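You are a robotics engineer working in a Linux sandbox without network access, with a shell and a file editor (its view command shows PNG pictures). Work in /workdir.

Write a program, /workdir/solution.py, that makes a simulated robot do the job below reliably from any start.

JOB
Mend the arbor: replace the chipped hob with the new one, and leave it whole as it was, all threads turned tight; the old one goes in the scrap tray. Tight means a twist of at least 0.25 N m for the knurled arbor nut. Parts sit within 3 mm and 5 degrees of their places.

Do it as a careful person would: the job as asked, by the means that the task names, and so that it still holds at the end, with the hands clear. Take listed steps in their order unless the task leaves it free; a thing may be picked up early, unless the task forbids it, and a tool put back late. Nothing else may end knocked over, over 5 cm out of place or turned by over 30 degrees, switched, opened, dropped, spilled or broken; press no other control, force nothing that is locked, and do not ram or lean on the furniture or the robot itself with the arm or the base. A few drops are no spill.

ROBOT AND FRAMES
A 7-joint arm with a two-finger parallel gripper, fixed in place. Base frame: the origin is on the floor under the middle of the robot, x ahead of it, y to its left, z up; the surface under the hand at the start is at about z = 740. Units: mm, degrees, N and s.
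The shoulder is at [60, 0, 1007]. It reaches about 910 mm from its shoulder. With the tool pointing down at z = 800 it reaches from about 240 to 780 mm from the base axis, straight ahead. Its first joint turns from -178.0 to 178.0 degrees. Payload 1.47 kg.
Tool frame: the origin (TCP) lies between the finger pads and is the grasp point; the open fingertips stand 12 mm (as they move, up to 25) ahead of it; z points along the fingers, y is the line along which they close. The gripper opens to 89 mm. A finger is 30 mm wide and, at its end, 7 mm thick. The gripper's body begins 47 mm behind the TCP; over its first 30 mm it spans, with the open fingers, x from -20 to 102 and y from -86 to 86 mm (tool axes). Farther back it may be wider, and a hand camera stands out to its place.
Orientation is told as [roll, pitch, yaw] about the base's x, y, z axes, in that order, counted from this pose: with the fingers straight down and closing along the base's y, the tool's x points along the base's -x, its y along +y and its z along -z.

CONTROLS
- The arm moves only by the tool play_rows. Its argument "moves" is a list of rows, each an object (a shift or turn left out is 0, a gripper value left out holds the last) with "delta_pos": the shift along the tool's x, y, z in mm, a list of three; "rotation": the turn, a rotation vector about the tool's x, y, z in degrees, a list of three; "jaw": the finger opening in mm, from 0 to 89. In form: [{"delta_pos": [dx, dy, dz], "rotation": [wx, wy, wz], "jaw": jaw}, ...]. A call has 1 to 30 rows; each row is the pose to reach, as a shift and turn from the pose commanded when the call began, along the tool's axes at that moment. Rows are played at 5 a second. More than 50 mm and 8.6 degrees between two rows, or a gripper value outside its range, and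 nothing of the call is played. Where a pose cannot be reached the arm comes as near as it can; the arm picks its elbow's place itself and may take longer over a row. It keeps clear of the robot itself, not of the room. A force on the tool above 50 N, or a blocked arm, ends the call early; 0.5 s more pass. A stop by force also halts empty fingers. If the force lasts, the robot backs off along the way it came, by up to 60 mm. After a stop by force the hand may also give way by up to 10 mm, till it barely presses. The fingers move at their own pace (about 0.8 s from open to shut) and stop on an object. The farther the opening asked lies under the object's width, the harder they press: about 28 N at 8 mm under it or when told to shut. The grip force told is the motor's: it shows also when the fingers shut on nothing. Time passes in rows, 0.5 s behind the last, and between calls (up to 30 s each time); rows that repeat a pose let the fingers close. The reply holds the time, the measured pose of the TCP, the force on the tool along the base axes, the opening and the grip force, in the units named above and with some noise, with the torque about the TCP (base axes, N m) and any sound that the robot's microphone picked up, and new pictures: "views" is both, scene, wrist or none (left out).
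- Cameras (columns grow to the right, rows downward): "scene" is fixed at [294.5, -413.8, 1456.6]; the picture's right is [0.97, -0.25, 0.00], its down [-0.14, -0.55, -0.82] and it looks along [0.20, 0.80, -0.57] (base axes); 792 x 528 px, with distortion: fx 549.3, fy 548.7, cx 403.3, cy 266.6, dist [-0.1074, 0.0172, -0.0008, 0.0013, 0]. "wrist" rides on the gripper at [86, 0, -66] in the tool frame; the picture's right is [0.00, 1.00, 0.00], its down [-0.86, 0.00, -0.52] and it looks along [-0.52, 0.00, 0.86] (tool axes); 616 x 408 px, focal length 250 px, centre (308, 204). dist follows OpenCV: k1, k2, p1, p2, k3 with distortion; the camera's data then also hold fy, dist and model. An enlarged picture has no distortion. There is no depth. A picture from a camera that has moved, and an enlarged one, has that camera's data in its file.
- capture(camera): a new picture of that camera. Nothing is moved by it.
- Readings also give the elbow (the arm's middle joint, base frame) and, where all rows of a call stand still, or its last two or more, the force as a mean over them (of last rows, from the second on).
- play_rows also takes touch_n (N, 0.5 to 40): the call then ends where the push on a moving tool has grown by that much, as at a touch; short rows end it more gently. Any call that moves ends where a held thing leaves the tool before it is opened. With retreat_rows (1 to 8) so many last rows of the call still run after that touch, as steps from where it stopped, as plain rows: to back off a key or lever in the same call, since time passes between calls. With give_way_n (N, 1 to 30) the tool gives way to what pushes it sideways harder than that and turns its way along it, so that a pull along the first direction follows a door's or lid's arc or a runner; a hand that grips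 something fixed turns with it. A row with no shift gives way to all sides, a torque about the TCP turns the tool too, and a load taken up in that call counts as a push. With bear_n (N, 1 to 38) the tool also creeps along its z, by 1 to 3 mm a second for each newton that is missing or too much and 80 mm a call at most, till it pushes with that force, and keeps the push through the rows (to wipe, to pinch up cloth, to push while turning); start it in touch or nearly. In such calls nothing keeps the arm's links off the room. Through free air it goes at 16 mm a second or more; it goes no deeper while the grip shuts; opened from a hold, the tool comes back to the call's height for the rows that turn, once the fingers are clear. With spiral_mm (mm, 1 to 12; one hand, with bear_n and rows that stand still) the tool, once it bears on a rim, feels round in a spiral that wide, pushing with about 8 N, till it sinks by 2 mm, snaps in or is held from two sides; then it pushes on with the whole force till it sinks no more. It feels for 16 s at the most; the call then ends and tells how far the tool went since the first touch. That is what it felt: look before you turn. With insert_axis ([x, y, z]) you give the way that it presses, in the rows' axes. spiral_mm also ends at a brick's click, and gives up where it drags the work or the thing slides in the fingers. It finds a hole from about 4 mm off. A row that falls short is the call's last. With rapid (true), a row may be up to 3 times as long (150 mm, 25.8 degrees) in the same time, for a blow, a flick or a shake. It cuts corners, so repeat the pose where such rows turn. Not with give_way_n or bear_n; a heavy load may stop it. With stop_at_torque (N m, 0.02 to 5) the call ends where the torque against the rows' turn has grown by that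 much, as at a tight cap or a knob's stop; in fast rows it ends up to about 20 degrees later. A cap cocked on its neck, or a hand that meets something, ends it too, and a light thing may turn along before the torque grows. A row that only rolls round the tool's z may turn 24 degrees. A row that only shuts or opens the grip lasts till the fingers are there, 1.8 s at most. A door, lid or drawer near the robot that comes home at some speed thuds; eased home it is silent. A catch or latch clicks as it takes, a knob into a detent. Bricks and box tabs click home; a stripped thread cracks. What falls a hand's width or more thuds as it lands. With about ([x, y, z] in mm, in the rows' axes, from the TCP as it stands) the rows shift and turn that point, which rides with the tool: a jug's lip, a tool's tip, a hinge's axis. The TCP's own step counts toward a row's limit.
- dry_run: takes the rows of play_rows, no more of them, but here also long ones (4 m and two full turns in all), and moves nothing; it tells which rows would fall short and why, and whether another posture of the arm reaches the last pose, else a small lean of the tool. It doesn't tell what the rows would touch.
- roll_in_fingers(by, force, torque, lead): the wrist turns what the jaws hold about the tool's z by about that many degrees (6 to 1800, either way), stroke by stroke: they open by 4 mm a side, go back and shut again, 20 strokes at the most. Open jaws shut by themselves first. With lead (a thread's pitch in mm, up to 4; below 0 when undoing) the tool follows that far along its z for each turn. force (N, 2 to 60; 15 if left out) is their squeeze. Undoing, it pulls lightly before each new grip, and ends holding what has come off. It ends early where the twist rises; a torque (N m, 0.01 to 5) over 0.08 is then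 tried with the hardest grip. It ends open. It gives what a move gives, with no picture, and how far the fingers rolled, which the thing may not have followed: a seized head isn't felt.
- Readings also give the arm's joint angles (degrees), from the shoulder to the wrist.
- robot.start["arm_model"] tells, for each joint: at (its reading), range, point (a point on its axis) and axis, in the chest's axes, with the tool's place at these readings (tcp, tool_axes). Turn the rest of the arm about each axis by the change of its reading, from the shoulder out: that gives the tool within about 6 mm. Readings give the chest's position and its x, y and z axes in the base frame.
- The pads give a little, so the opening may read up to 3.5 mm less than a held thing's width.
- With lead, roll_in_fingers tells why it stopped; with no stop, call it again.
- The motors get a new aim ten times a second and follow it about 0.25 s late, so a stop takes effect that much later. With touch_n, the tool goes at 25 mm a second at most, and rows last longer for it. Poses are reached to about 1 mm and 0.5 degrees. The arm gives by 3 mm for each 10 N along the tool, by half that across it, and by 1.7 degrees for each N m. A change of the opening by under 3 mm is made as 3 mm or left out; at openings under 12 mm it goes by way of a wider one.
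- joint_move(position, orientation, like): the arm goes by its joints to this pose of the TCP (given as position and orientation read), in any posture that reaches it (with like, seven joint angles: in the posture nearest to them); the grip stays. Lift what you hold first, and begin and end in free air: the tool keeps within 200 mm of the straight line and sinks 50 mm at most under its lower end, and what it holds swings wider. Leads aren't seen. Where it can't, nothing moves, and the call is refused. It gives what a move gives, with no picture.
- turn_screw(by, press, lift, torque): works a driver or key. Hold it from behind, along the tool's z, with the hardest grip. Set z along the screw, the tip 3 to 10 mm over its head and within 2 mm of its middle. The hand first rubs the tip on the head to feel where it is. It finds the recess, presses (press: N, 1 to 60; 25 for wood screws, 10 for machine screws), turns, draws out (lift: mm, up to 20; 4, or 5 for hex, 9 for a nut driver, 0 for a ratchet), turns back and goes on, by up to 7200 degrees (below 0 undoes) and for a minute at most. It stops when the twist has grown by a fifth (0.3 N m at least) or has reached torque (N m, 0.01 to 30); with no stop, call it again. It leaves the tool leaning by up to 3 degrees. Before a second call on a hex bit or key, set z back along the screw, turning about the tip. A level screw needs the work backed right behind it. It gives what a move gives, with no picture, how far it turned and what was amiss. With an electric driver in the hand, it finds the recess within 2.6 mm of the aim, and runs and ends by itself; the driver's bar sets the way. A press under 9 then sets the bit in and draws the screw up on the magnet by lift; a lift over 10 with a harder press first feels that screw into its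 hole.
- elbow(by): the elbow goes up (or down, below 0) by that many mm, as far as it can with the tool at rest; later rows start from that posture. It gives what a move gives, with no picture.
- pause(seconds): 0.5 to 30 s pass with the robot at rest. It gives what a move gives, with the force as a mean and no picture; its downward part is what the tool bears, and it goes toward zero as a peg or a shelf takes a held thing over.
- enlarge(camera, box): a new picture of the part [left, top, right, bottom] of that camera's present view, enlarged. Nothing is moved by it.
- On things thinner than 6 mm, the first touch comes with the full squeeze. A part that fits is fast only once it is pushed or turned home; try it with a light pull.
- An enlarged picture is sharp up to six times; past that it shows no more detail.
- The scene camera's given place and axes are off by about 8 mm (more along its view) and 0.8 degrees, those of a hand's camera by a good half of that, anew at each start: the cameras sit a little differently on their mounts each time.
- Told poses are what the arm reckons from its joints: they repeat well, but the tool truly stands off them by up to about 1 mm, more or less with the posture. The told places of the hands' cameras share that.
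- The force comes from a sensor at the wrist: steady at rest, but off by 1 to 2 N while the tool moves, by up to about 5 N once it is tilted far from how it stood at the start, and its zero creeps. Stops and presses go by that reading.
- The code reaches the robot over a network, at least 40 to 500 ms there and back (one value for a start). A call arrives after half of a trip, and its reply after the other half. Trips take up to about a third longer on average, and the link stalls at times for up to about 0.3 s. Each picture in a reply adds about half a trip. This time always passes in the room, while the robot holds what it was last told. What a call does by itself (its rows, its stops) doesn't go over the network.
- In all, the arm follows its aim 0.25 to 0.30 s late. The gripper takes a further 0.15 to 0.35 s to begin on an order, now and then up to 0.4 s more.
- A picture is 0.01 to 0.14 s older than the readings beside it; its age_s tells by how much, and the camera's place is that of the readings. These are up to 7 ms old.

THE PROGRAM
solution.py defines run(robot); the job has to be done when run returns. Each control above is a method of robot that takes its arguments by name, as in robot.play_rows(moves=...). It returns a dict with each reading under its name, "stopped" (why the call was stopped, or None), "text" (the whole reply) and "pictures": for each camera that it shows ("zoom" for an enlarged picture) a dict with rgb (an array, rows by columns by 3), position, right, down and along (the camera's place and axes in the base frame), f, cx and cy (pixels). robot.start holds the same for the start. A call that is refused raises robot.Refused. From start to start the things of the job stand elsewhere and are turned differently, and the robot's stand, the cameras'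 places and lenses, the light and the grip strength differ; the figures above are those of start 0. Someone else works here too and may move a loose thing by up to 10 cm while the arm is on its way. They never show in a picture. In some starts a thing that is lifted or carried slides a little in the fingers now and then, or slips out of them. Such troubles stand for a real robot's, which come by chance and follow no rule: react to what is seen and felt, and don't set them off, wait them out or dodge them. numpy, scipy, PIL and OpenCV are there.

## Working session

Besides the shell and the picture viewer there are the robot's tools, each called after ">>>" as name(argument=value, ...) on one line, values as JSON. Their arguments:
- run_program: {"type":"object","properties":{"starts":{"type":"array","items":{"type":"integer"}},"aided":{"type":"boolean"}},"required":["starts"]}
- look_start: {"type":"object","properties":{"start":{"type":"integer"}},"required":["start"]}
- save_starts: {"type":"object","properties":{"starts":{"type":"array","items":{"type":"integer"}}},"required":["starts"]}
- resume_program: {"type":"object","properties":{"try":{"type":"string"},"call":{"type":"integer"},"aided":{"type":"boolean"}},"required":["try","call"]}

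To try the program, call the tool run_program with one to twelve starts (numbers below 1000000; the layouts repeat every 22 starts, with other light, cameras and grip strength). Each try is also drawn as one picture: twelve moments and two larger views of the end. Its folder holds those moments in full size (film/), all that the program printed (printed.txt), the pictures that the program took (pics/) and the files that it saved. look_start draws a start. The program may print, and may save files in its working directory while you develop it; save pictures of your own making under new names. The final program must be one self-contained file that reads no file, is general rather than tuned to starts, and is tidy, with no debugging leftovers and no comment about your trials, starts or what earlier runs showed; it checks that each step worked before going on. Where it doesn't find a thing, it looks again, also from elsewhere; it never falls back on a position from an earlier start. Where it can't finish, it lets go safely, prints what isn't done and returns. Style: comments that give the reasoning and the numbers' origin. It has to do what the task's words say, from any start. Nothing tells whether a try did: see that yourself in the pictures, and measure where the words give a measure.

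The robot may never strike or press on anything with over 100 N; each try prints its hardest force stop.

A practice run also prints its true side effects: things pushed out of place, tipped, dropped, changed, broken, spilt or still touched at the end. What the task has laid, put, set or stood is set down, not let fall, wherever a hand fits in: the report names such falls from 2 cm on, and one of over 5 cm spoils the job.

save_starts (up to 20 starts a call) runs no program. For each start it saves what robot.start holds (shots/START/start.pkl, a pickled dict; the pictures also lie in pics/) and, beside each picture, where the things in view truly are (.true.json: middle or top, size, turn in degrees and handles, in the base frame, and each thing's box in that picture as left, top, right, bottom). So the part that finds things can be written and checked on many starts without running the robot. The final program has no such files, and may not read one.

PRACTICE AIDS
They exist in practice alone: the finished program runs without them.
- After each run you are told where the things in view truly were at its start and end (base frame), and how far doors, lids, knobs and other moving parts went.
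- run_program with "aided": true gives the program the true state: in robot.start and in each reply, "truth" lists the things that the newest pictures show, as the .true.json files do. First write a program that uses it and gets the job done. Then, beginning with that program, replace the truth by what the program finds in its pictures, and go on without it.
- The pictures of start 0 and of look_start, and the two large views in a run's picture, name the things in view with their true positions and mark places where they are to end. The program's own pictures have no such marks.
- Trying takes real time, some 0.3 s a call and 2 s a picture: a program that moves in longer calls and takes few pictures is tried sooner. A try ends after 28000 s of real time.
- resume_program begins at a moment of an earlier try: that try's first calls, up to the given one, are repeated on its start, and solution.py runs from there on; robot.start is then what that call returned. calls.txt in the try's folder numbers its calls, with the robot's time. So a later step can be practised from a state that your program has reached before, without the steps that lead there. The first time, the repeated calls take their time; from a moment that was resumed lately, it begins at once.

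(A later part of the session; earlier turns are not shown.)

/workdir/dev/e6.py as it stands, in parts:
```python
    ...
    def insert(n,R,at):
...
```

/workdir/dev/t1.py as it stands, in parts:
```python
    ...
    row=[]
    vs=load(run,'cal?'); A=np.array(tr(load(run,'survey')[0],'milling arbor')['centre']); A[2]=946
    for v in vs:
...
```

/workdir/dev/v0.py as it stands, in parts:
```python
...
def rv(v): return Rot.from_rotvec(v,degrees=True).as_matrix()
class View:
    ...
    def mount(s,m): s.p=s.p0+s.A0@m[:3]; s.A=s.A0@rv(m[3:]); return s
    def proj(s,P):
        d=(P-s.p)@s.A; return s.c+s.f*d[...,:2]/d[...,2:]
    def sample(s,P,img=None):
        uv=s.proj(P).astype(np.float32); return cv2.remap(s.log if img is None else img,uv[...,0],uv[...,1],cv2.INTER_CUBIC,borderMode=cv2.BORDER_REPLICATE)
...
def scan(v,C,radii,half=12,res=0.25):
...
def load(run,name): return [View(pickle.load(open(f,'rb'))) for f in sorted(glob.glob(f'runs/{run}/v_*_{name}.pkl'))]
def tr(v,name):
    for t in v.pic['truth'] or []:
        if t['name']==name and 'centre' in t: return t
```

View /workdir/pics/a.png

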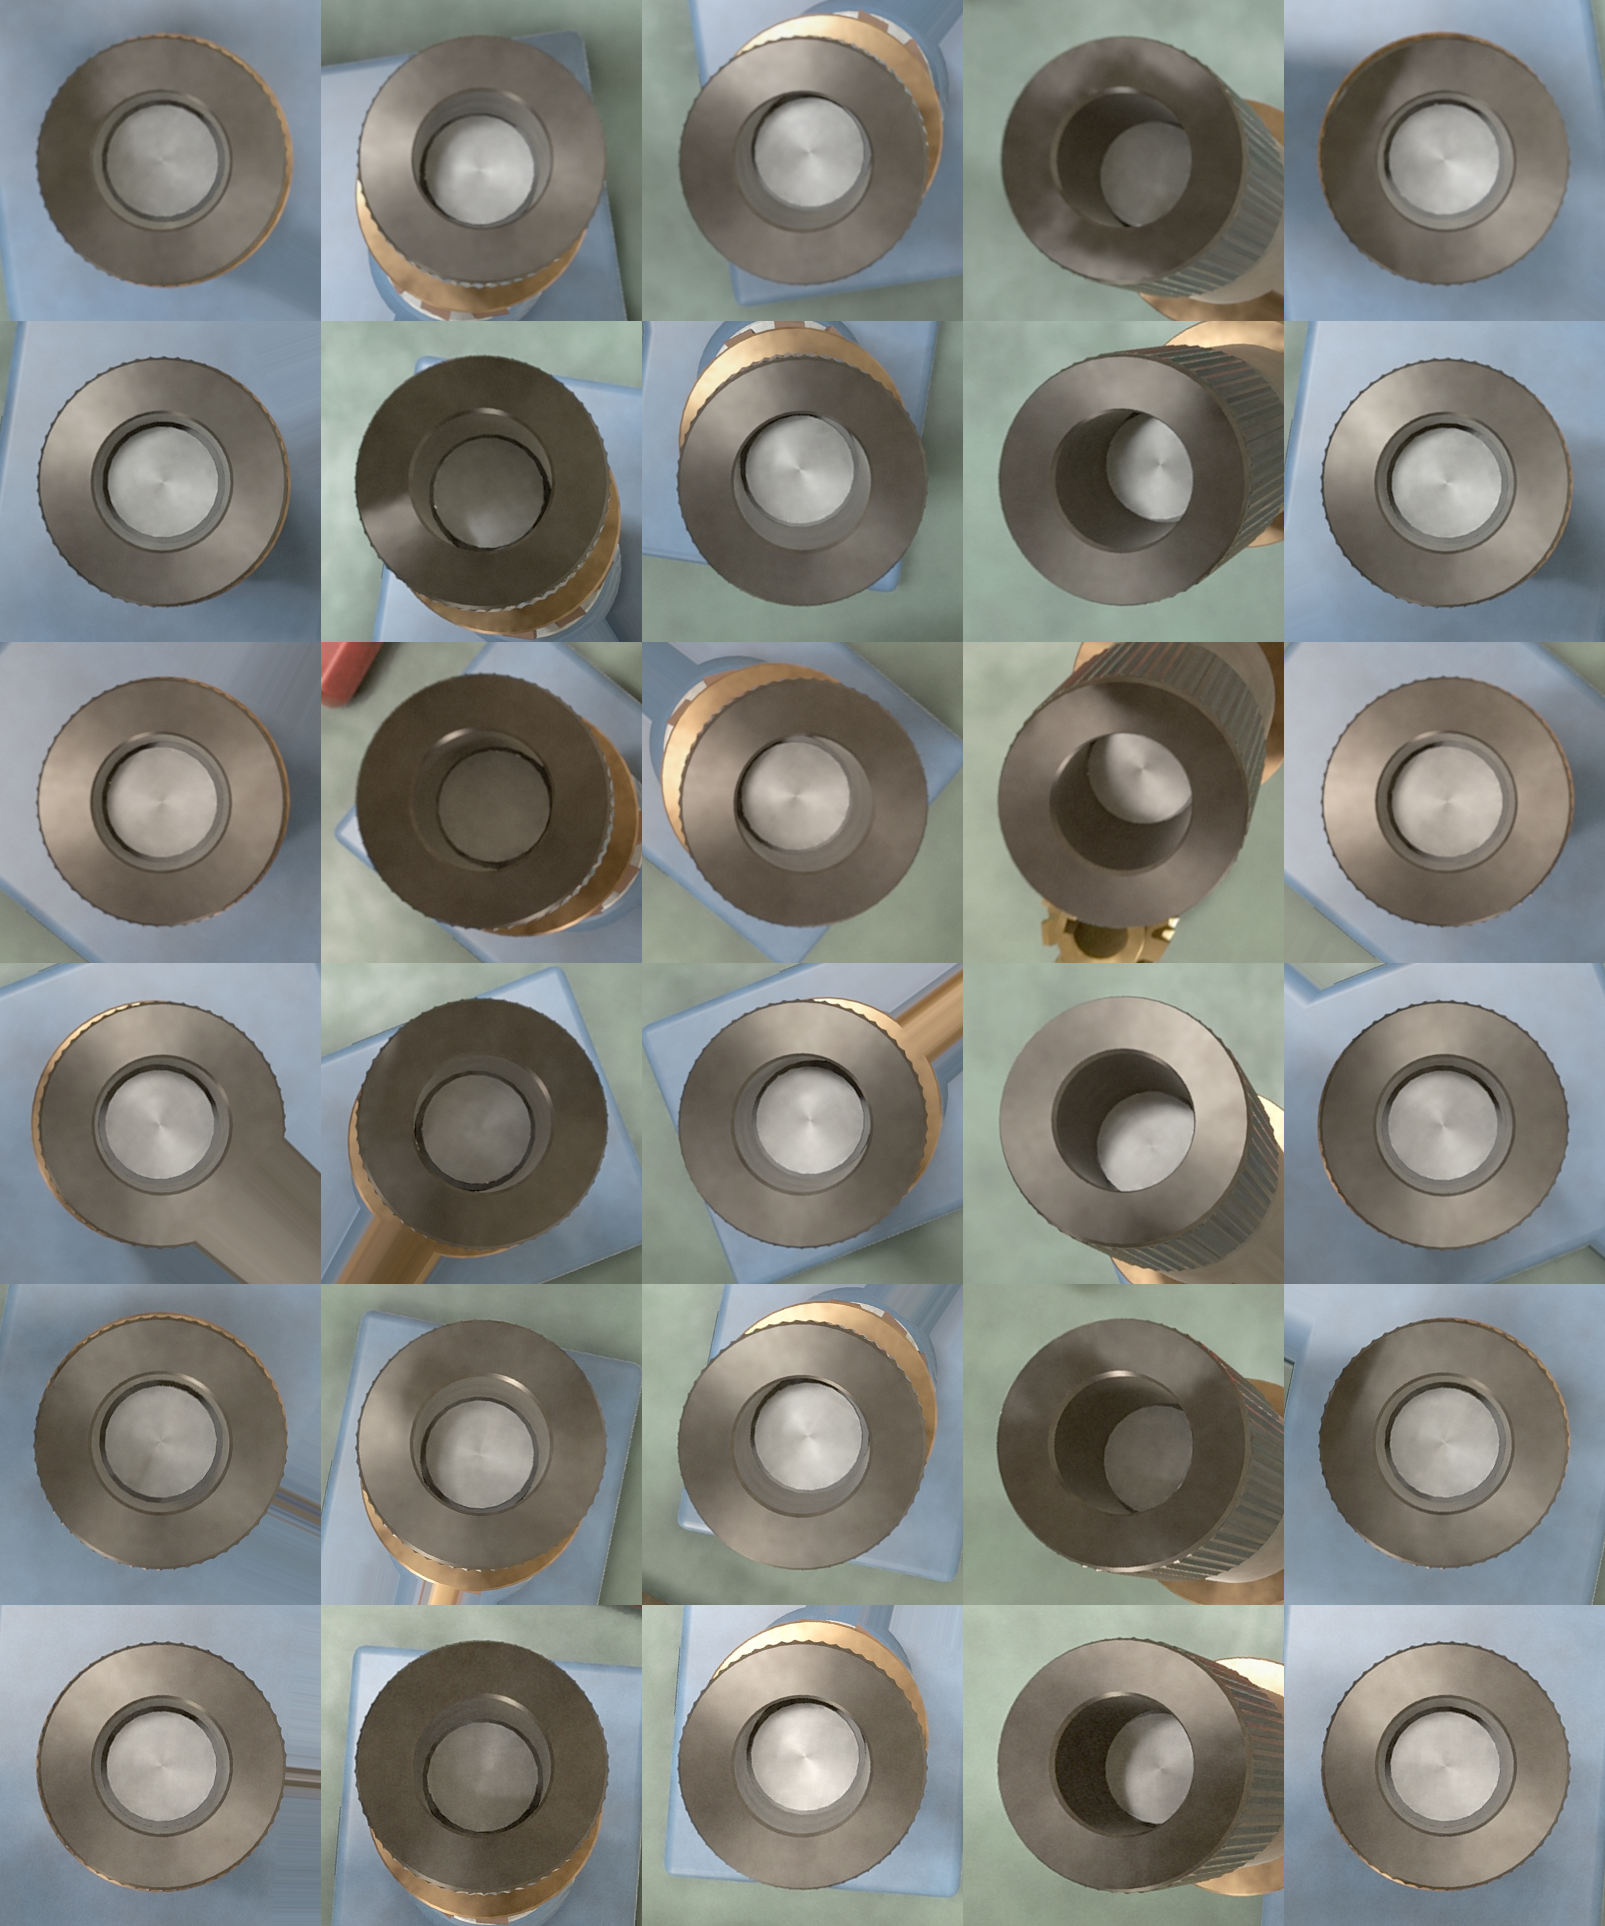

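```bash
cd /workdir && cat >> dev/v0.py <<'E'
def circle(r,z=0,n=72,a0=0,a1=360):
    a=np.radians(a0+(np.arange(n)+.5)*(a1-a0)/n); N=np.stack([np.cos(a),np.sin(a),0*a],1); return np.hstack([N*r+[0,0,z],N,np.cross([0,0,1],N)])
def edges(v,C,R,shape,reach):
    P,N,T=C+shape[:,:3]@R.T,shape[:,3:6]@R.T,shape[:,6:]@R.T
    t=np.arange(-reach-.6,reach+.61,.1); 
    I=sum(v.sample(P[:,None]+t[:,None]*N[:,None]+k*T[:,None]) for k in (-.4,0,.4))/3
    g=np.linalg.norm(I[:,4:]-I[:,:-4],axis=2); t=t[2:-2]
    pk=(g[:,1:-1]>=g[:,:-2])&(g[:,1:-1]>g[:,2:]); sc=pk*np.minimum(g[:,1:-1],.3)*np.exp(-.5*(t[1:-1]/reach)**2)
    i=sc.argmax(1)+1; k=np.arange(len(P)); a,b,c=g[k,i-1],g[k,i],g[k,i+1]; off=t[i]+.05*(a-c)/np.minimum(a-2*b+c,-1e-6)
    uv=v.proj(P+off[:,None]*N); d=v.proj(P+.1*T)-v.proj(P); n=d[:,::-1]*[1,-1]/np.linalg.norm(d,axis=1,keepdims=True)
    w=np.clip(sc.max(1)/.12,0,1)*((uv>2)&(uv<np.array(v.rgb.shape[1::-1])-3)).all(1)
    return uv,n*np.linalg.norm(C-v.p)/v.f,w,off
def resid(v,C,R,shape,e): return ((v.proj(C+shape[:,:3]@R.T)-e[0])*e[1]).sum(1)*e[2]
def fit(v,C,R,shape):
    for reach in (1.2,.6,.5):
        e=edges(v,C,R,shape,reach); C=least_squares(lambda x:resid(v,x,R,shape,e),C,loss='cauchy',f_scale=.15).x
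    return C,e
I3=np.eye(3)
def calib(run,verbose=False):
    vs=load(run,'cal?'); A=np.array(tr(load(run,'survey')[0],'milling arbor')['centre']); A[2]=946; sh=np.vstack([circle(18.9),circle(10.4)]); seen=[]
    for v in vs:
        best=max(((scan(v,A+[0,0,dz],[10.2,18.8])) for dz in range(-9,10,3)),key=lambda x:x[1]); C,e=fit(v,best[0],I3,sh); seen.append((C-v.p0)@v.A0)
    def res(x):
        r=[]
        for v,q in zip(vs,seen):
            v.mount(x[:6]); d=(np.array([x[6],x[7],946])-v.p)@v.A-q; u=q/np.linalg.norm(q); r+=list((d-.75*(d@u)*u)/.3)
        return np.r_[r,x[:3]/5,x[3:6]/.4]
    o=least_squares(res,np.r_[np.zeros(6),A[:2]])
    if verbose: print(run,o.x[:6],o.x[6:]-A[:2],'sd',np.sqrt(np.diag(np.linalg.inv(o.jac.T@o.jac))),'\n   ',o.fun[:15]*.3)
    return o.x[:6],np.array([*o.x[6:],0])
E
cat > dev/t2.py <<'E'
import sys; sys.path.insert(0,'dev')
from v0 import *
from PIL import Image
M={}
for run in ['008_start0','008_start1','008_start2','008_start6','008_start8','008_start13']: M[run]=calib(run,True)
pickle.dump(M,open('dev/mounts.pkl','wb'))
rows=[];prof={}
for run in M:
    row=[]
    for nm,name,h,rad in [('park_knurled','knurled arbor nut',20,[10.4,18.9]),('park_medium','medium spacing ring',16,[11.6,17.8]),('park_running','running bush',30,[11.6,23.8]),('park_long','long spacing ring',22,[11.6,17.8]),('staged','hob',40,[11.6,17.5]),('bare','milling arbor',196,[9.])]:
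        v=load(run,nm)[0].mount(M[run][0]); t=tr(v,name)
        if t is None: row.append(np.zeros((401,401,3),np.uint8)); continue
        C=np.array(t['centre'])+[0,0,h/2]; c,s=scan(v,C,rad,half=5); c,e=fit(v,c,I3,np.vstack([circle(r) for r in rad])); print(run,nm,c-C,round(s,2))
        R=rv([0,0,t['yaw']-(90 if nm=='bare' else 0)]); tt=np.arange(-30,30.01,.15); X,Y=np.meshgrid(tt,tt); row.append(v.sample(c+np.stack([X,Y,0*X],-1)@R.T,v.rgb))
        r=np.arange(7,30,.1); a=np.radians(np.arange(30,330)); I=v.sample(c+(r[None,:,None]*np.stack([np.cos(a),np.sin(a),0*a],1)[:,None])@R.T); prof.setdefault(nm,[]).append(np.minimum(np.linalg.norm(I[:,2:]-I[:,:-2],axis=2),.2).mean(0))
    rows.append(np.hstack(row))
for nm,p in prof.items():
    p=np.mean(p,0); r=np.arange(7,30,.1)[1:-1]; print(nm,[(round(r[i],1).item(),round(p[i].item(),2)) for i in range(1,len(p)-1) if p[i]>p[i-1] and p[i]>=p[i+1] and p[i]>.04])
im=np.vstack(rows[:4]); Image.fromarray((255*(im/255.)**0.7).astype(np.uint8)).resize((2000,1333)).save('pics/a.png')
E
python dev/t2.py
```

```text
008_start0 [ 1.38  3.9  -8.37  0.03  0.1  -0.08] [-0.76 -0.09] sd [0.74 0.65 0.38 0.29 0.35 0.19 0.19 0.19] 
    [ 0.03  0.11 -0.05 -0.06 -0.08 -0.1  -0.04 -0.   -0.05  0.02  0.38 -0.3   0.05 -0.31  0.24]
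008_start1 [-0.67 -2.28 -0.12  0.02  0.1  -0.28] [0.45 0.01] sd [0.69 0.61 0.36 0.29 0.35 0.19 0.19 0.19] 
    [-0.04 -0.08  0.13 -0.1  -0.   -0.11 -0.03  0.04  0.06  0.14  0.12 -0.24  0.02 -0.14  0.06]
008_start2 [-1.54 -1.11 -1.42 -0.17  0.08  0.01] [-0.3  -0.77] sd [0.69 0.61 0.36 0.29 0.35 0.19 0.19 0.19] 
    [ 0.09 -0.    0.16 -0.05 -0.08 -0.09 -0.08 -0.04  0.1  -0.    0.25 -0.26  0.04 -0.23 -0.04]
008_start6 [-2.98  3.17  3.93  0.15  0.13 -0.27] [-0.38  0.37] sd [0.67 0.59 0.36 0.29 0.35 0.19 0.19 0.19] 
    [ 0.03 -0.55  0.33 -0.15 -0.01 -0.07 -0.04  0.12  0.    0.07  0.47  0.02  0.09 -0.22  0.04]
008_start8 [1.22 0.38 2.   0.04 0.01 0.17] [-1.39  1.38] sd [0.67 0.6  0.36 0.29 0.35 0.19 0.19 0.19] 
    [ 0.09 -0.17  0.04 -0.01 -0.06  0.13  0.02 -0.02  0.04 -0.2   0.23 -0.07  0.1  -0.07  0.08]
008_start13 [-0.15  2.82 -2.03  0.06  0.11 -0.07] [-0.18 -0.61] sd [0.7  0.62 0.37 0.29 0.35 0.19 0.19 0.19] 
    [ 0.06  0.11  0.07 -0.12 -0.   -0.25 -0.02  0.05 -0.05  0.04  0.63 -0.27  0.04 -0.74 -0.06]
008_start0 park_knurled [-0.01  0.29 -0.68] 0.81
008_start0 park_medium [-0.99 -0.64 -2.1 ] 0.8
008_start0 park_running [-0.43  0.16 -0.45] 0.85
008_start0 park_long [-0.66  0.24  1.62] 0.89
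008_start0 staged [-0.56  0.03  1.56] 0.67
008_start0 bare [-0.84 -0.19 -1.63] 0.8
008_start1 park_knurled [ 0.28 -0.13 -0.09] 0.84
008_start1 park_medium [-0.84 -0.03 -1.33] 0.89
008_start1 park_running [ 0.2  -0.35 -0.2 ] 0.85
008_start1 park_long [-0.15  0.36  1.97] 0.92
008_start1 staged [ 0.79 -0.32  0.23] 0.86
008_start1 bare [ 0.18  0.21 -0.65] 0.82
008_start2 park_knurled [-0.39 -0.71  0.12] 0.81
008_start2 park_medium [-0.89 -0.24 -0.02] 0.81
008_start2 park_running [-0.46  0.28  0.23] 0.83
008_start2 park_long [-0.72  0.65  2.26] 0.9
008_start2 staged [-0.85  0.31 -0.4 ] 0.82
008_start2 bare [-1.65 -0.2  -0.88] 0.73
008_start6 park_knurled [-0.48  0.23  0.06] 0.72
008_start6 park_medium [-0.04 -0.51 -0.42] 0.75
008_start6 park_running [-0.77 -0.55 -0.17] 0.72
008_start6 park_long [-0.62 -0.09  1.91] 0.82
008_start6 staged [-1.14 -0.23  0.55] 0.87
008_start6 bare [-0.17 -0.18 -1.11] 0.78
008_start8 park_knurled [-1.28  1.63  0.04] 0.75
008_start8 park_medium [-0.39  1.83 -0.15] 0.74
008_start8 park_running [-0.4   0.71  0.3 ] 0.75
008_start8 park_long [-1.5   1.08  0.58] 0.88
008_start8 staged [-0.91  0.97  0.11] 0.67
008_start8 bare [-1.12  2.05 -0.84] 0.71
008_start13 park_knurled [-0.69 -0.57 -0.81] 0.82
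008_start13 park_medium [-0.97 -0.92 -0.47] 0.78
008_start13 park_running [-1.    0.15  0.92] 0.8
008_start13 park_long [-0.71 -0.86  1.36] 0.88
008_start13 staged [-1.4   0.64 -0.23] 0.84
008_start13 bare [-0.49 -0.75 -1.75] 0.72
park_knurled [(7.7, 0.04), (9.3, 0.1), (10.5, 0.16), (10.9, 0.18), (18.8, 0.18)]
park_medium [(10.2, 0.1), (11.2, 0.1), (11.8, 0.16), (17.7, 0.18)]
park_running [(8.1, 0.05), (9.1, 0.11), (11.0, 0.15), (11.8, 0.19), (23.8, 0.16)]
park_long [(7.2, 0.04), (7.8, 0.04), (8.7, 0.05), (9.6, 0.12), (11.0, 0.2), (11.7, 0.18), (17.7, 0.19)]
staged [(7.5, 0.05), (8.7, 0.08), (11.0, 0.18), (11.7, 0.19), (17.4, 0.19), (17.9, 0.18), (19.7, 0.06), (22.3, 0.04), (22.6, 0.04), (23.0, 0.04), (26.3, 0.07)]
bare [(9.0, 0.18), (10.0, 0.13), (13.1, 0.06), (13.3, 0.06), (13.6, 0.06), (14.3, 0.07), (14.8, 0.07), (15.9, 0.08), (16.5, 0.06), (17.9, 0.04)]
```

View /workdir/pics/a.png

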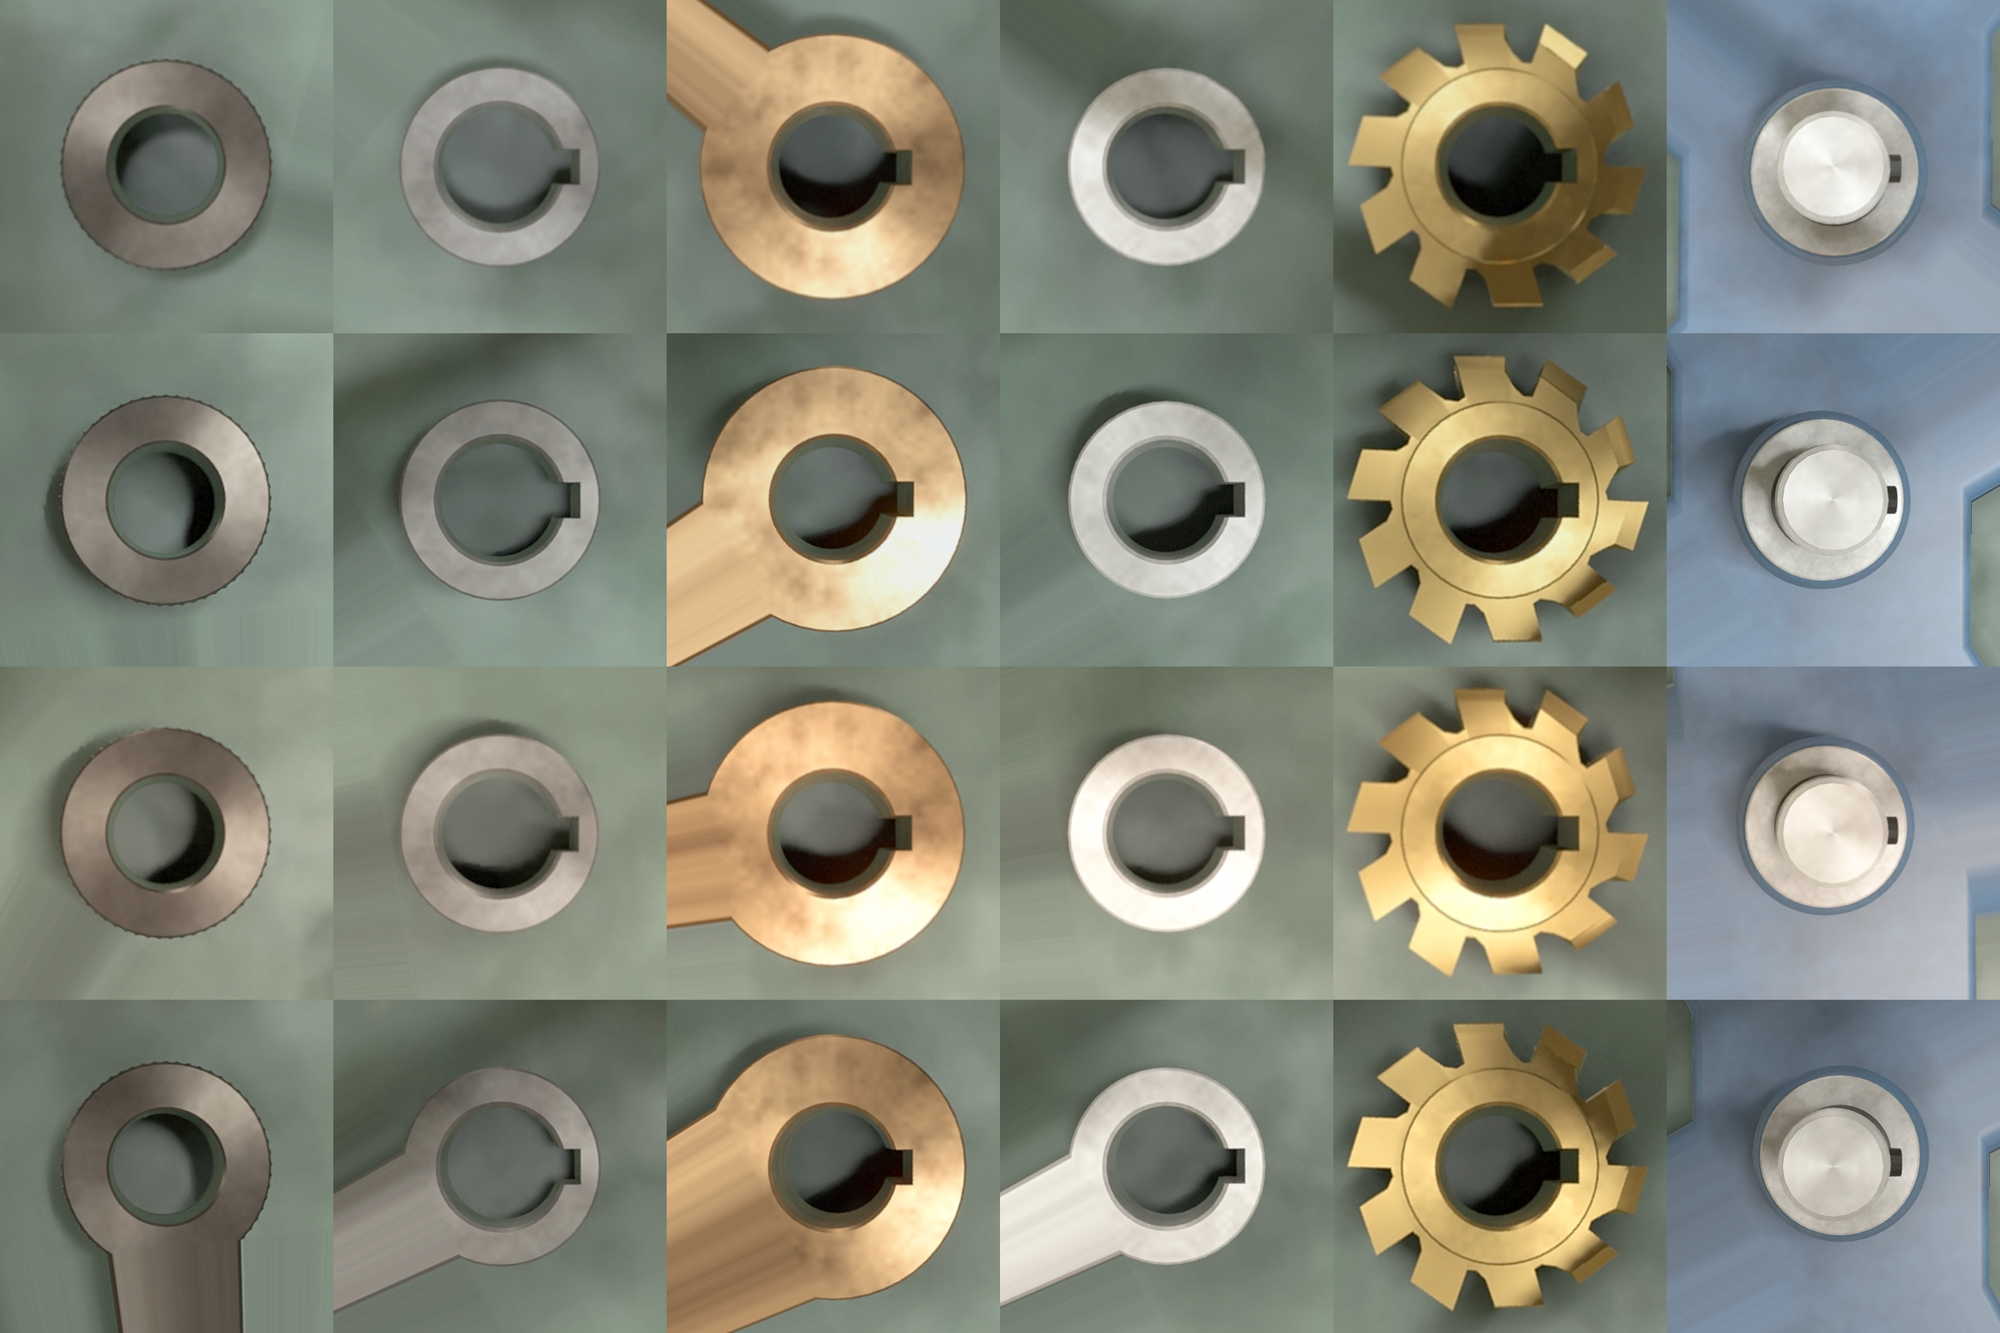

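```bash
cd /workdir && cat > dev/t3.py <<'E'
import sys; sys.path.insert(0,'dev')
from v0 import *
from PIL import Image
M=pickle.load(open('dev/mounts.pkl','rb'))
rows=[]
for run in M:
    row=[]
    for nm,name,dz,rad in [('held_knurled','knurled arbor nut',20-26,[10.7,18.8]),('held_medium','medium spacing ring',16-26.5,[11.7,17.7]),('held_running','running bush',1,[11.7,23.7]),('held_long','long spacing ring',22-35.5,[11.7,17.7]),('heldv_new','hob',4,[11.6,17.6]),('hover_hob','hob',6.7,[11.6,17.6])]:
        v=load(run,nm)[0].mount(M[run][0]); t=tr(v,name)
        C=v.pic['p']+[0,0,dz]
        if nm=='hover_hob': C=v.pic['p']+v.pic['R']@[0,0,5]+[0,0,10]
        c,s=scan(v,C,rad,half=5); c,e=fit(v,c,I3,np.vstack([circle(r) for r in rad])); print(run,nm,(c-C)@v.pic['R'],round(s,2),round(v.f))
        R=rv([0,0,t['yaw']]); tt=np.arange(-30,30.01,.15); X,Y=np.meshgrid(tt,tt); row.append(v.sample(c+np.stack([X,Y,0*X],-1)@R.T,v.rgb))
    rows.append(np.hstack(row))
im=np.vstack(rows); Image.fromarray((255*(im/255.)**0.6).astype(np.uint8)).resize((1900,1900)).save('pics/a.png')
E
python dev/t3.py
```

```text
008_start0 held_knurled [ 6.45 -0.77  1.07] 0.27 624
008_start0 held_medium [-1.97  0.06  2.19] 0.48 647
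008_start0 held_running [-1.97 -0.15  1.14] 0.59 590
008_start0 held_long [-2.06  0.39  1.82] 0.53 661
008_start0 heldv_new [-1.6   0.4   1.17] 0.59 513
008_start0 hover_hob [-0.77  0.51 -0.57] 0.72 488
008_start1 held_knurled [-2.19  0.26  0.23] 0.76 624
008_start1 held_medium [-0.98 -0.34  1.13] 0.55 650
008_start1 held_running [-0.71  0.28  1.27] 0.57 590
008_start1 held_long [-0.91  0.01  0.89] 0.6 661
008_start1 heldv_new [-1.64  0.29 -0.24] 0.69 513
008_start1 hover_hob [ 0.81 -0.19  0.63] 0.81 487
008_start2 held_knurled [-1.16  0.5   1.09] 0.64 624
008_start2 held_medium [-1.68 -0.04  0.88] 0.57 650
008_start2 held_running [-0.88  0.29  0.69] 0.59 590
008_start2 held_long [-1.04  0.23  0.53] 0.62 661
008_start2 heldv_new [-1.16  0.08  0.05] 0.73 513
008_start2 hover_hob [-0.9   0.18 -0.14] 0.81 495
008_start6 held_knurled [-1.01  0.47  0.74] 0.76 624
008_start6 held_medium [ 0.09 -0.17  0.03] 0.67 647
008_start6 held_running [-0.65 -0.16  0.52] 0.72 590
008_start6 held_long [-1.1   0.19  0.42] 0.63 661
008_start6 heldv_new [-1.05 -0.12  0.2 ] 0.64 513
008_start6 hover_hob [-0.14  0.1  -0.49] 0.86 490
008_start8 held_knurled [-1.95  0.15  1.02] 0.67 624
008_start8 held_medium [-0.99 -0.15  0.75] 0.57 644
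008_start8 held_running [-1.74  0.04  0.72] 0.67 590
008_start8 held_long [-2.05  0.53  0.53] 0.6 661
008_start8 heldv_new [-0.28 -0.11 -0.21] 0.72 513
008_start8 hover_hob [ 0.03 -0.17 -0.11] 0.78 487
008_start13 held_knurled [-1.41 -0.17  1.54] 0.66 624
008_start13 held_medium [-1.83 -0.41  1.72] 0.48 647
008_start13 held_running [ 0.58 -0.11  0.71] 0.57 590
008_start13 held_long [-0.91  0.05  1.62] 0.51 661
008_start13 heldv_new [-0.63 -0.61 -0.2 ] 0.58 513
008_start13 hover_hob [-0.8  -0.04 -0.95] 0.81 489
```

View /workdir/pics/a.png

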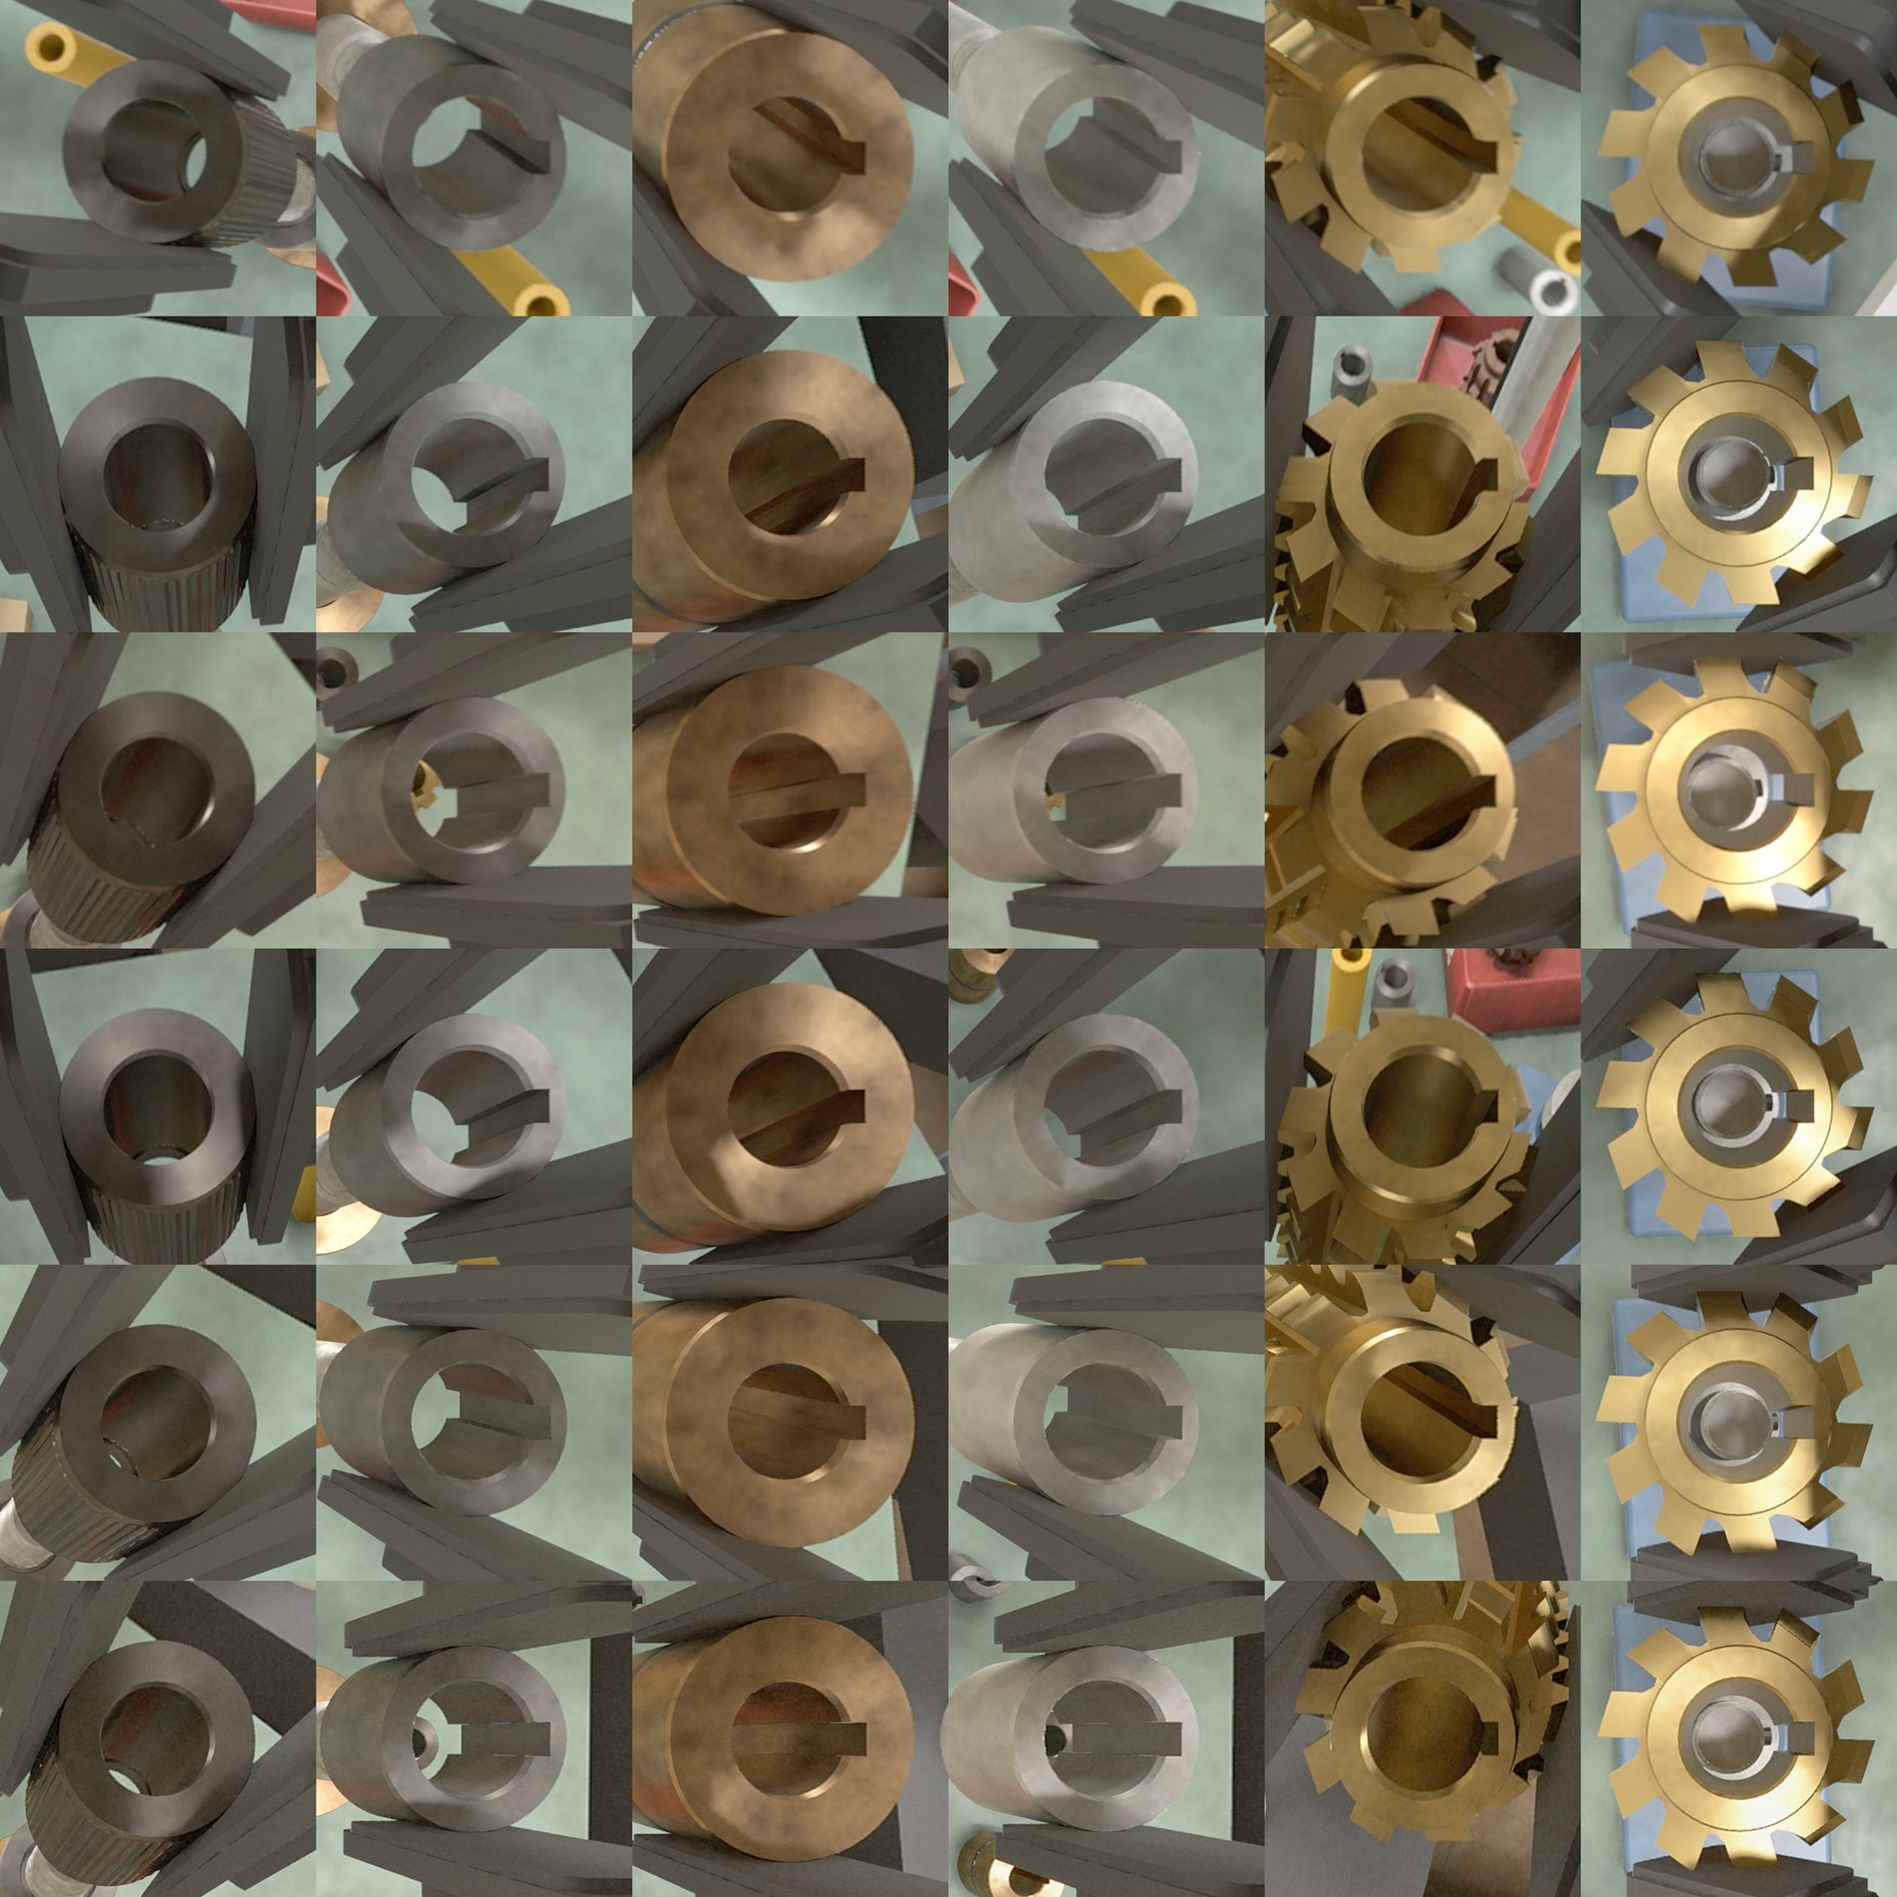

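```bash
cd /workdir && for s in 0 2 6 8 13; do echo == $s; grep "^set\|^off" runs/008_start$s/printed.txt | cut -c1-120; done; python - <<'E'
import sys; sys.path.insert(0,'dev')
from v0 import *
for s in (0,1,2,6,8,13):
  for nm,name in [('held_knurled','knurled arbor nut'),('held_medium','medium spacing ring'),('held_running','running bush'),('held_long','long spacing ring'),('held_old','chipped hob'),('heldv_new','hob'),('hover_hob','hob')]:
    v=load(f'008_start{s}',nm)[0]; t=tr(v,name); print(s,nm,np.round((t['centre']-v.pic['p'])@v.pic['R'],1),t['tilt'],end=' | ')
  print()
E
```

```text
== 0
off p[616.3 317.7 978.3] c[-0.3  0.2  0.3] o[0.1, -0.2, 8.2] F[ 0.  -0.2 -1.2] T[0.02, -0.01, 0.02] 36.8/22.2 t102.3 
set p[452.3 380.5 771. ] c[0. 0. 0.] o[0.1, 0.1, -150.1] F[-0.2 -0.1  0.1] T[0.01, -0.02, 0.01] 36.8/22.6 t109.2 stopped
set p[376.4 348.2 767.3] c[0. 0. 0.] o[-0.1, 0.0, -150.3] F[0.  0.1 0.1] T[0.01, -0.02, 0.01] 35.1/23.5 t129.1 stopped i
set p[388.1 431.8 769. ] c[0. 0. 0.] o[0.2, -0.1, -150.2] F[-0.2 -0.1 -2.7] T[0.0, -0.02, 0.0] 47.2/24.7 t150.0 stopped 
set p[456.6  91.8 776.7] c[0. 0. 0.] o[-0.1, 0.0, -150.2] F[-0.4  0.  -0.7] T[0.0, -0.05, 0.01] 35.1/25.5 t174.3 stopped
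set p[587.4  91.  785.3] c[ 2.1 -3.   0.7] o[-0.2, 47.8, -170.8] F[-0.2  0.2 -3.8] T[-0.03, -0.01, -0.02] 53.2/27.5 t206
set p[587.4  91.4 776.3] c[0. 0. 0.] o[-0.1, 47.8, -170.7] F[-0.4  0.3 -3. ] T[-0.04, -0.01, -0.03] 53.2/27.3 t207.9 sto
set p[447.6 268.4 776.1] c[0. 0. 0.] o[0.0, 0.0, -145.4] F[-0.5  0.  -2.8] T[-0.01, -0.05, 0.01] 53.2/28.1 t231.6 stoppe
== 2
off p[ 378.5 -574.   975.4] c[-0.5 -0.   0.4] o[0.0, -0.2, -77.1] F[ 0.   0.3 -1.2] T[-0.04, 0.0, 0.0] 38.0/25.4 t90.1 
set p[ 384.5 -396.3  765.9] c[0. 0. 0.] o[0.1, 0.1, 118.8] F[-0.1 -0.1  0.4] T[-0.01, -0.04, 0.0] 38.0/25.9 t98.4 stoppe
set p[ 324.6 -340.9  767.4] c[0. 0. 0.] o[0.0, 0.0, 118.8] F[ 0.2  0.  -0.9] T[0.0, 0.03, 0.0] 35.6/23.8 t120.9 stopped 
set p[ 244.1 -363.4  768.8] c[0. 0. 0.] o[-0.4, 0.0, 118.9] F[ 0.1  0.4 -2.9] T[-0.03, 0.03, 0.0] 47.2/25.1 t146.7 stopp
set p[  96.  -492.7  775.2] c[0. 0. 0.] o[0.0, 0.1, 119.1] F[0.4 0.  0.6] T[0.01, 0.04, 0.0] 35.6/25.7 t172.5 stopped in
set p[ 239.  -721.9  785. ] c[ 1.1 -0.5  1. ] o[-0.1, 47.9, 103.8] F[ 0.4 -0.5 -4. ] T[0.02, 0.04, -0.06] 53.2/27.1 t208
set p[ 239.5 -722.   776. ] c[0. 0. 0.] o[-0.1, 47.9, 103.8] F[ 0.4 -0.2 -1.7] T[-0.02, 0.02, -0.03] 53.2/27.1 t209.7 st
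set p[ 199.6 -463.9  776.2] c[0. 0. 0.] o[0.0, -0.2, 71.0] F[ 0.3  0.2 -2.9] T[0.02, 0.07, 0.01] 53.2/27.5 t239.7 stoppe
== 6
off p[533.4 406.3 976.2] c[-0.4 -0.4 -0.2] o[0.0, 0.1, 1.4] F[ 0.1  0.2 -1.3] T[-0.03, 0.02, 0.0] 37.7/24.5 t91.0 
set p[360.7 435.8 765.8] c[0. 0. 0.] o[-0.1, -0.1, -139.4] F[-0.4  0.3  0.4] T[-0.01, -0.01, 0.01] 37.7/24.7 t99.2 stopp
set p[552.5 188.4 766. ] c[0. 0. 0.] o[0.2, 0.1, -139.3] F[0.2 0.4 0.4] T[-0.03, 0.0, 0.01] 35.5/24.7 t123.1 stopped in 
set p[304.2 376.9 769.3] c[0. 0. 0.] o[0.0, -0.1, -139.3] F[-0.2  0.3 -2.7] T[-0.02, -0.04, 0.0] 48.1/26.6 t147.5 stoppe
set p[412.6 204.4 775.7] c[0. 0. 0.] o[-0.2, 0.0, -139.1] F[0.  0.5 0.2] T[-0.02, -0.02, 0.01] 35.5/26.8 t174.4 stopped 
set p[666.1 222.5 785.4] c[-0.6  1.2  0.5] o[0.1, 48.1, -160.0] F[ 1.  -0.1 -5.8] T[0.07, -0.13, 0.11] 53.3/26.8 t208.9 
set p[665.5 223.1 775.2] c[0. 0. 0.] o[0.0, 48.1, -160.0] F[ 1.2  0.1 -4.8] T[0.1, -0.14, 0.11] 53.3/26.7 t210.5 stopped
set p[388.  308.9 776.3] c[0. 0. 0.] o[0.1, -0.2, -172.6] F[-0.4  0.  -2.1] T[0.0, 0.01, 0.01] 53.3/28.1 t242.0 stopped 
== 8
off p[631.1 273.5 975.7] c[-0.   0.2  0.4] o[0.1, 0.1, 0.7] F[ 0.   0.1 -1.8] T[-0.01, 0.0, 0.0] 37.2/24.4 t88.8 
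set p[439.5 376.5 766.4] c[0. 0. 0.] o[0.1, -0.1, -154.4] F[ 0.1  0.1 -0.3] T[0.03, -0.05, 0.0] 37.2/23.8 t97.5 stopped 
set p[532.3  76.8 766.5] c[0. 0. 0.] o[-0.2, 0.1, -154.3] F[-0.2 -0.3 -0.2] T[0.02, 0.0, 0.0] 35.7/26.1 t119.4 stopped i
set p[408.2 152.3 769.4] c[0. 0. 0.] o[0.2, -0.2, -154.4] F[-0.4 -0.1 -2.9] T[0.02, -0.05, 0.01] 47.2/25.2 t143.7 stoppe
set p[368.2 332.6 775.8] c[0. 0. 0.] o[0.0, -0.1, -154.4] F[ 0.3  0.2 -0.5] T[-0.01, 0.0, 0.01] 35.7/25.8 t169.6 stopped
set p[648.1  74.  785.9] c[ 0.2 -0.5  0. ] o[0.1, 48.1, -172.9] F[ 0.5  0.2 -4.7] T[-0.01, -0.04, -0.01] 53.1/27.2 t202.
set p[648.8  74.1 775.5] c[0. 0. 0.] o[0.1, 48.1, -172.9] F[ 0.2  0.1 -3.4] T[0.0, -0.04, -0.02] 53.1/27.1 t204.2 stoppe
set p[456.1 272.7 776.2] c[0. 0. 0.] o[0.0, 0.1, -109.4] F[ 0.1  0.2 -3.3] T[0.03, -0.03, -0.01] 53.1/27.9 t230.2 stoppe
== 13
off p[533.4  42.5 975.3] c[0.7 0.4 0.5] o[0.1, -0.3, -15.9] F[-0.2  0.2 -1.4] T[-0.03, -0.03, -0.01] 37.6/24.5 t88.8 
set p[359.8  24.2 766.5] c[0. 0. 0.] o[-0.1, 0.1, -174.8] F[-0.2  0.1  0.1] T[-0.04, 0.0, 0.0] 37.6/24.2 t97.4 stopped i
set p[388.2 140.  766.8] c[0. 0. 0.] o[0.1, -0.2, -174.9] F[0.  0.1 0.1] T[-0.04, -0.01, -0.01] 35.5/25.1 t120.3 stopped
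set p[391.5 -60.1 769.7] c[0. 0. 0.] o[-0.1, 0.0, -174.9] F[-0.3  0.3 -2.8] T[-0.04, -0.01, -0.01] 48.1/26.6 t144.3 stop
set p[320.1  96.  776.5] c[0. 0. 0.] o[0.0, 0.0, -174.4] F[ 0.1 -0.2 -0.1] T[-0.02, -0.02, -0.02] 35.5/27.1 t169.5 stopp
set p[ 612.  -139.9  785.6] c[0.4 0.8 0.3] o[-0.3, 47.9, 165.5] F[ 0.8  0.5 -3.9] T[-0.04, 0.04, -0.09] 53.2/26.6 t205.3
set p[ 612.4 -140.   775.7] c[0. 0. 0.] o[-0.3, 47.9, 165.5] F[ 0.6  0.8 -2.8] T[-0.06, 0.04, -0.1] 53.2/26.7 t206.9 sto
set p[ 479.6 -239.1  780.7] c[0. 0. 0.] o[0.1, -0.2, -102.0] F[-0.4  0.  -2.3] T[-0.03, 0.0, -0.01] 53.2/28.7 t236.3 sto
0 held_knurled [ 0.9  0.1 21.4] 0 | 0 held_medium [ 0.2  0.3 19.7] 0 | 0 held_running [-0.   0.5 13.7] 0 | 0 held_long [-0.1  0.6 24.9] 0 | 0 held_old [-6.5  0.6 11.4] 0 | 0 heldv_new [-0.3  0.4 15.9] 0 | 0 hover_hob [-7.6  0.3 11.4] 0 | 
1 held_knurled [-0.8  0.2 15. ] 0 | 1 held_medium [ 0.1 -0.5 19. ] 0 | 1 held_running [ 1.1 -0.3 14.8] 0 | 1 held_long [ 0.2 -0.4 24.6] 0 | 1 held_old [-6.3 -0.1 11.1] 0 | 1 heldv_new [-0.9 -0.5 16. ] 0 | 1 hover_hob [-7.  -0.6 12.1] 0 | 
2 held_knurled [ 0.6 -1.  15.6] 0 | 2 held_medium [ 0.3 -0.4 18.7] 0 | 2 held_running [ 0.6 -0.5 13.5] 0 | 2 held_long [ 0.8 -0.3 23.8] 0 | 2 held_old [-6.9 -0.5 12.5] 0 | 2 heldv_new [-0.3  0.  15.9] 0 | 2 hover_hob [-7.9 -0.7 12.3] 0 | 
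6 held_knurled [-0.5  1.2 16.4] 0 | 6 held_medium [ 0.8 -0.2 18.2] 0 | 6 held_running [-0.1 -0.2 14. ] 0 | 6 held_long [-0.   0.5 25. ] 0 | 6 held_old [-6.7  0.7  9.6] 0 | 6 heldv_new [-1.7  0.  16.9] 0 | 6 hover_hob [-7.1  0.3 11. ] 0 | 
8 held_knurled [ 0.3  1.8 16. ] 0 | 8 held_medium [ 0.8  2.5 18.2] 0 | 8 held_running [ 0.1  2.1 14.3] 0 | 8 held_long [ 0.   2.9 24.9] 0 | 8 held_old [-6.3  2.  12.1] 0 | 8 heldv_new [ 0.8  1.9 16.9] 0 | 8 hover_hob [-6.1  2.1 11.7] 0 | 
13 held_knurled [ 1. -1. 16.] 0 | 13 held_medium [ 0.3 -0.3 18.2] 0 | 13 held_running [ 0.5  0.2 14.2] 0 | 13 held_long [ 0.5 -0.4 25.2] 0 | 13 held_old [-6.  -0.5 11.3] 0 | 13 heldv_new [ 0.7 -1.  15.3] 0 | 13 hover_hob [-7.1 -0.8 11.9] 0 | 
```

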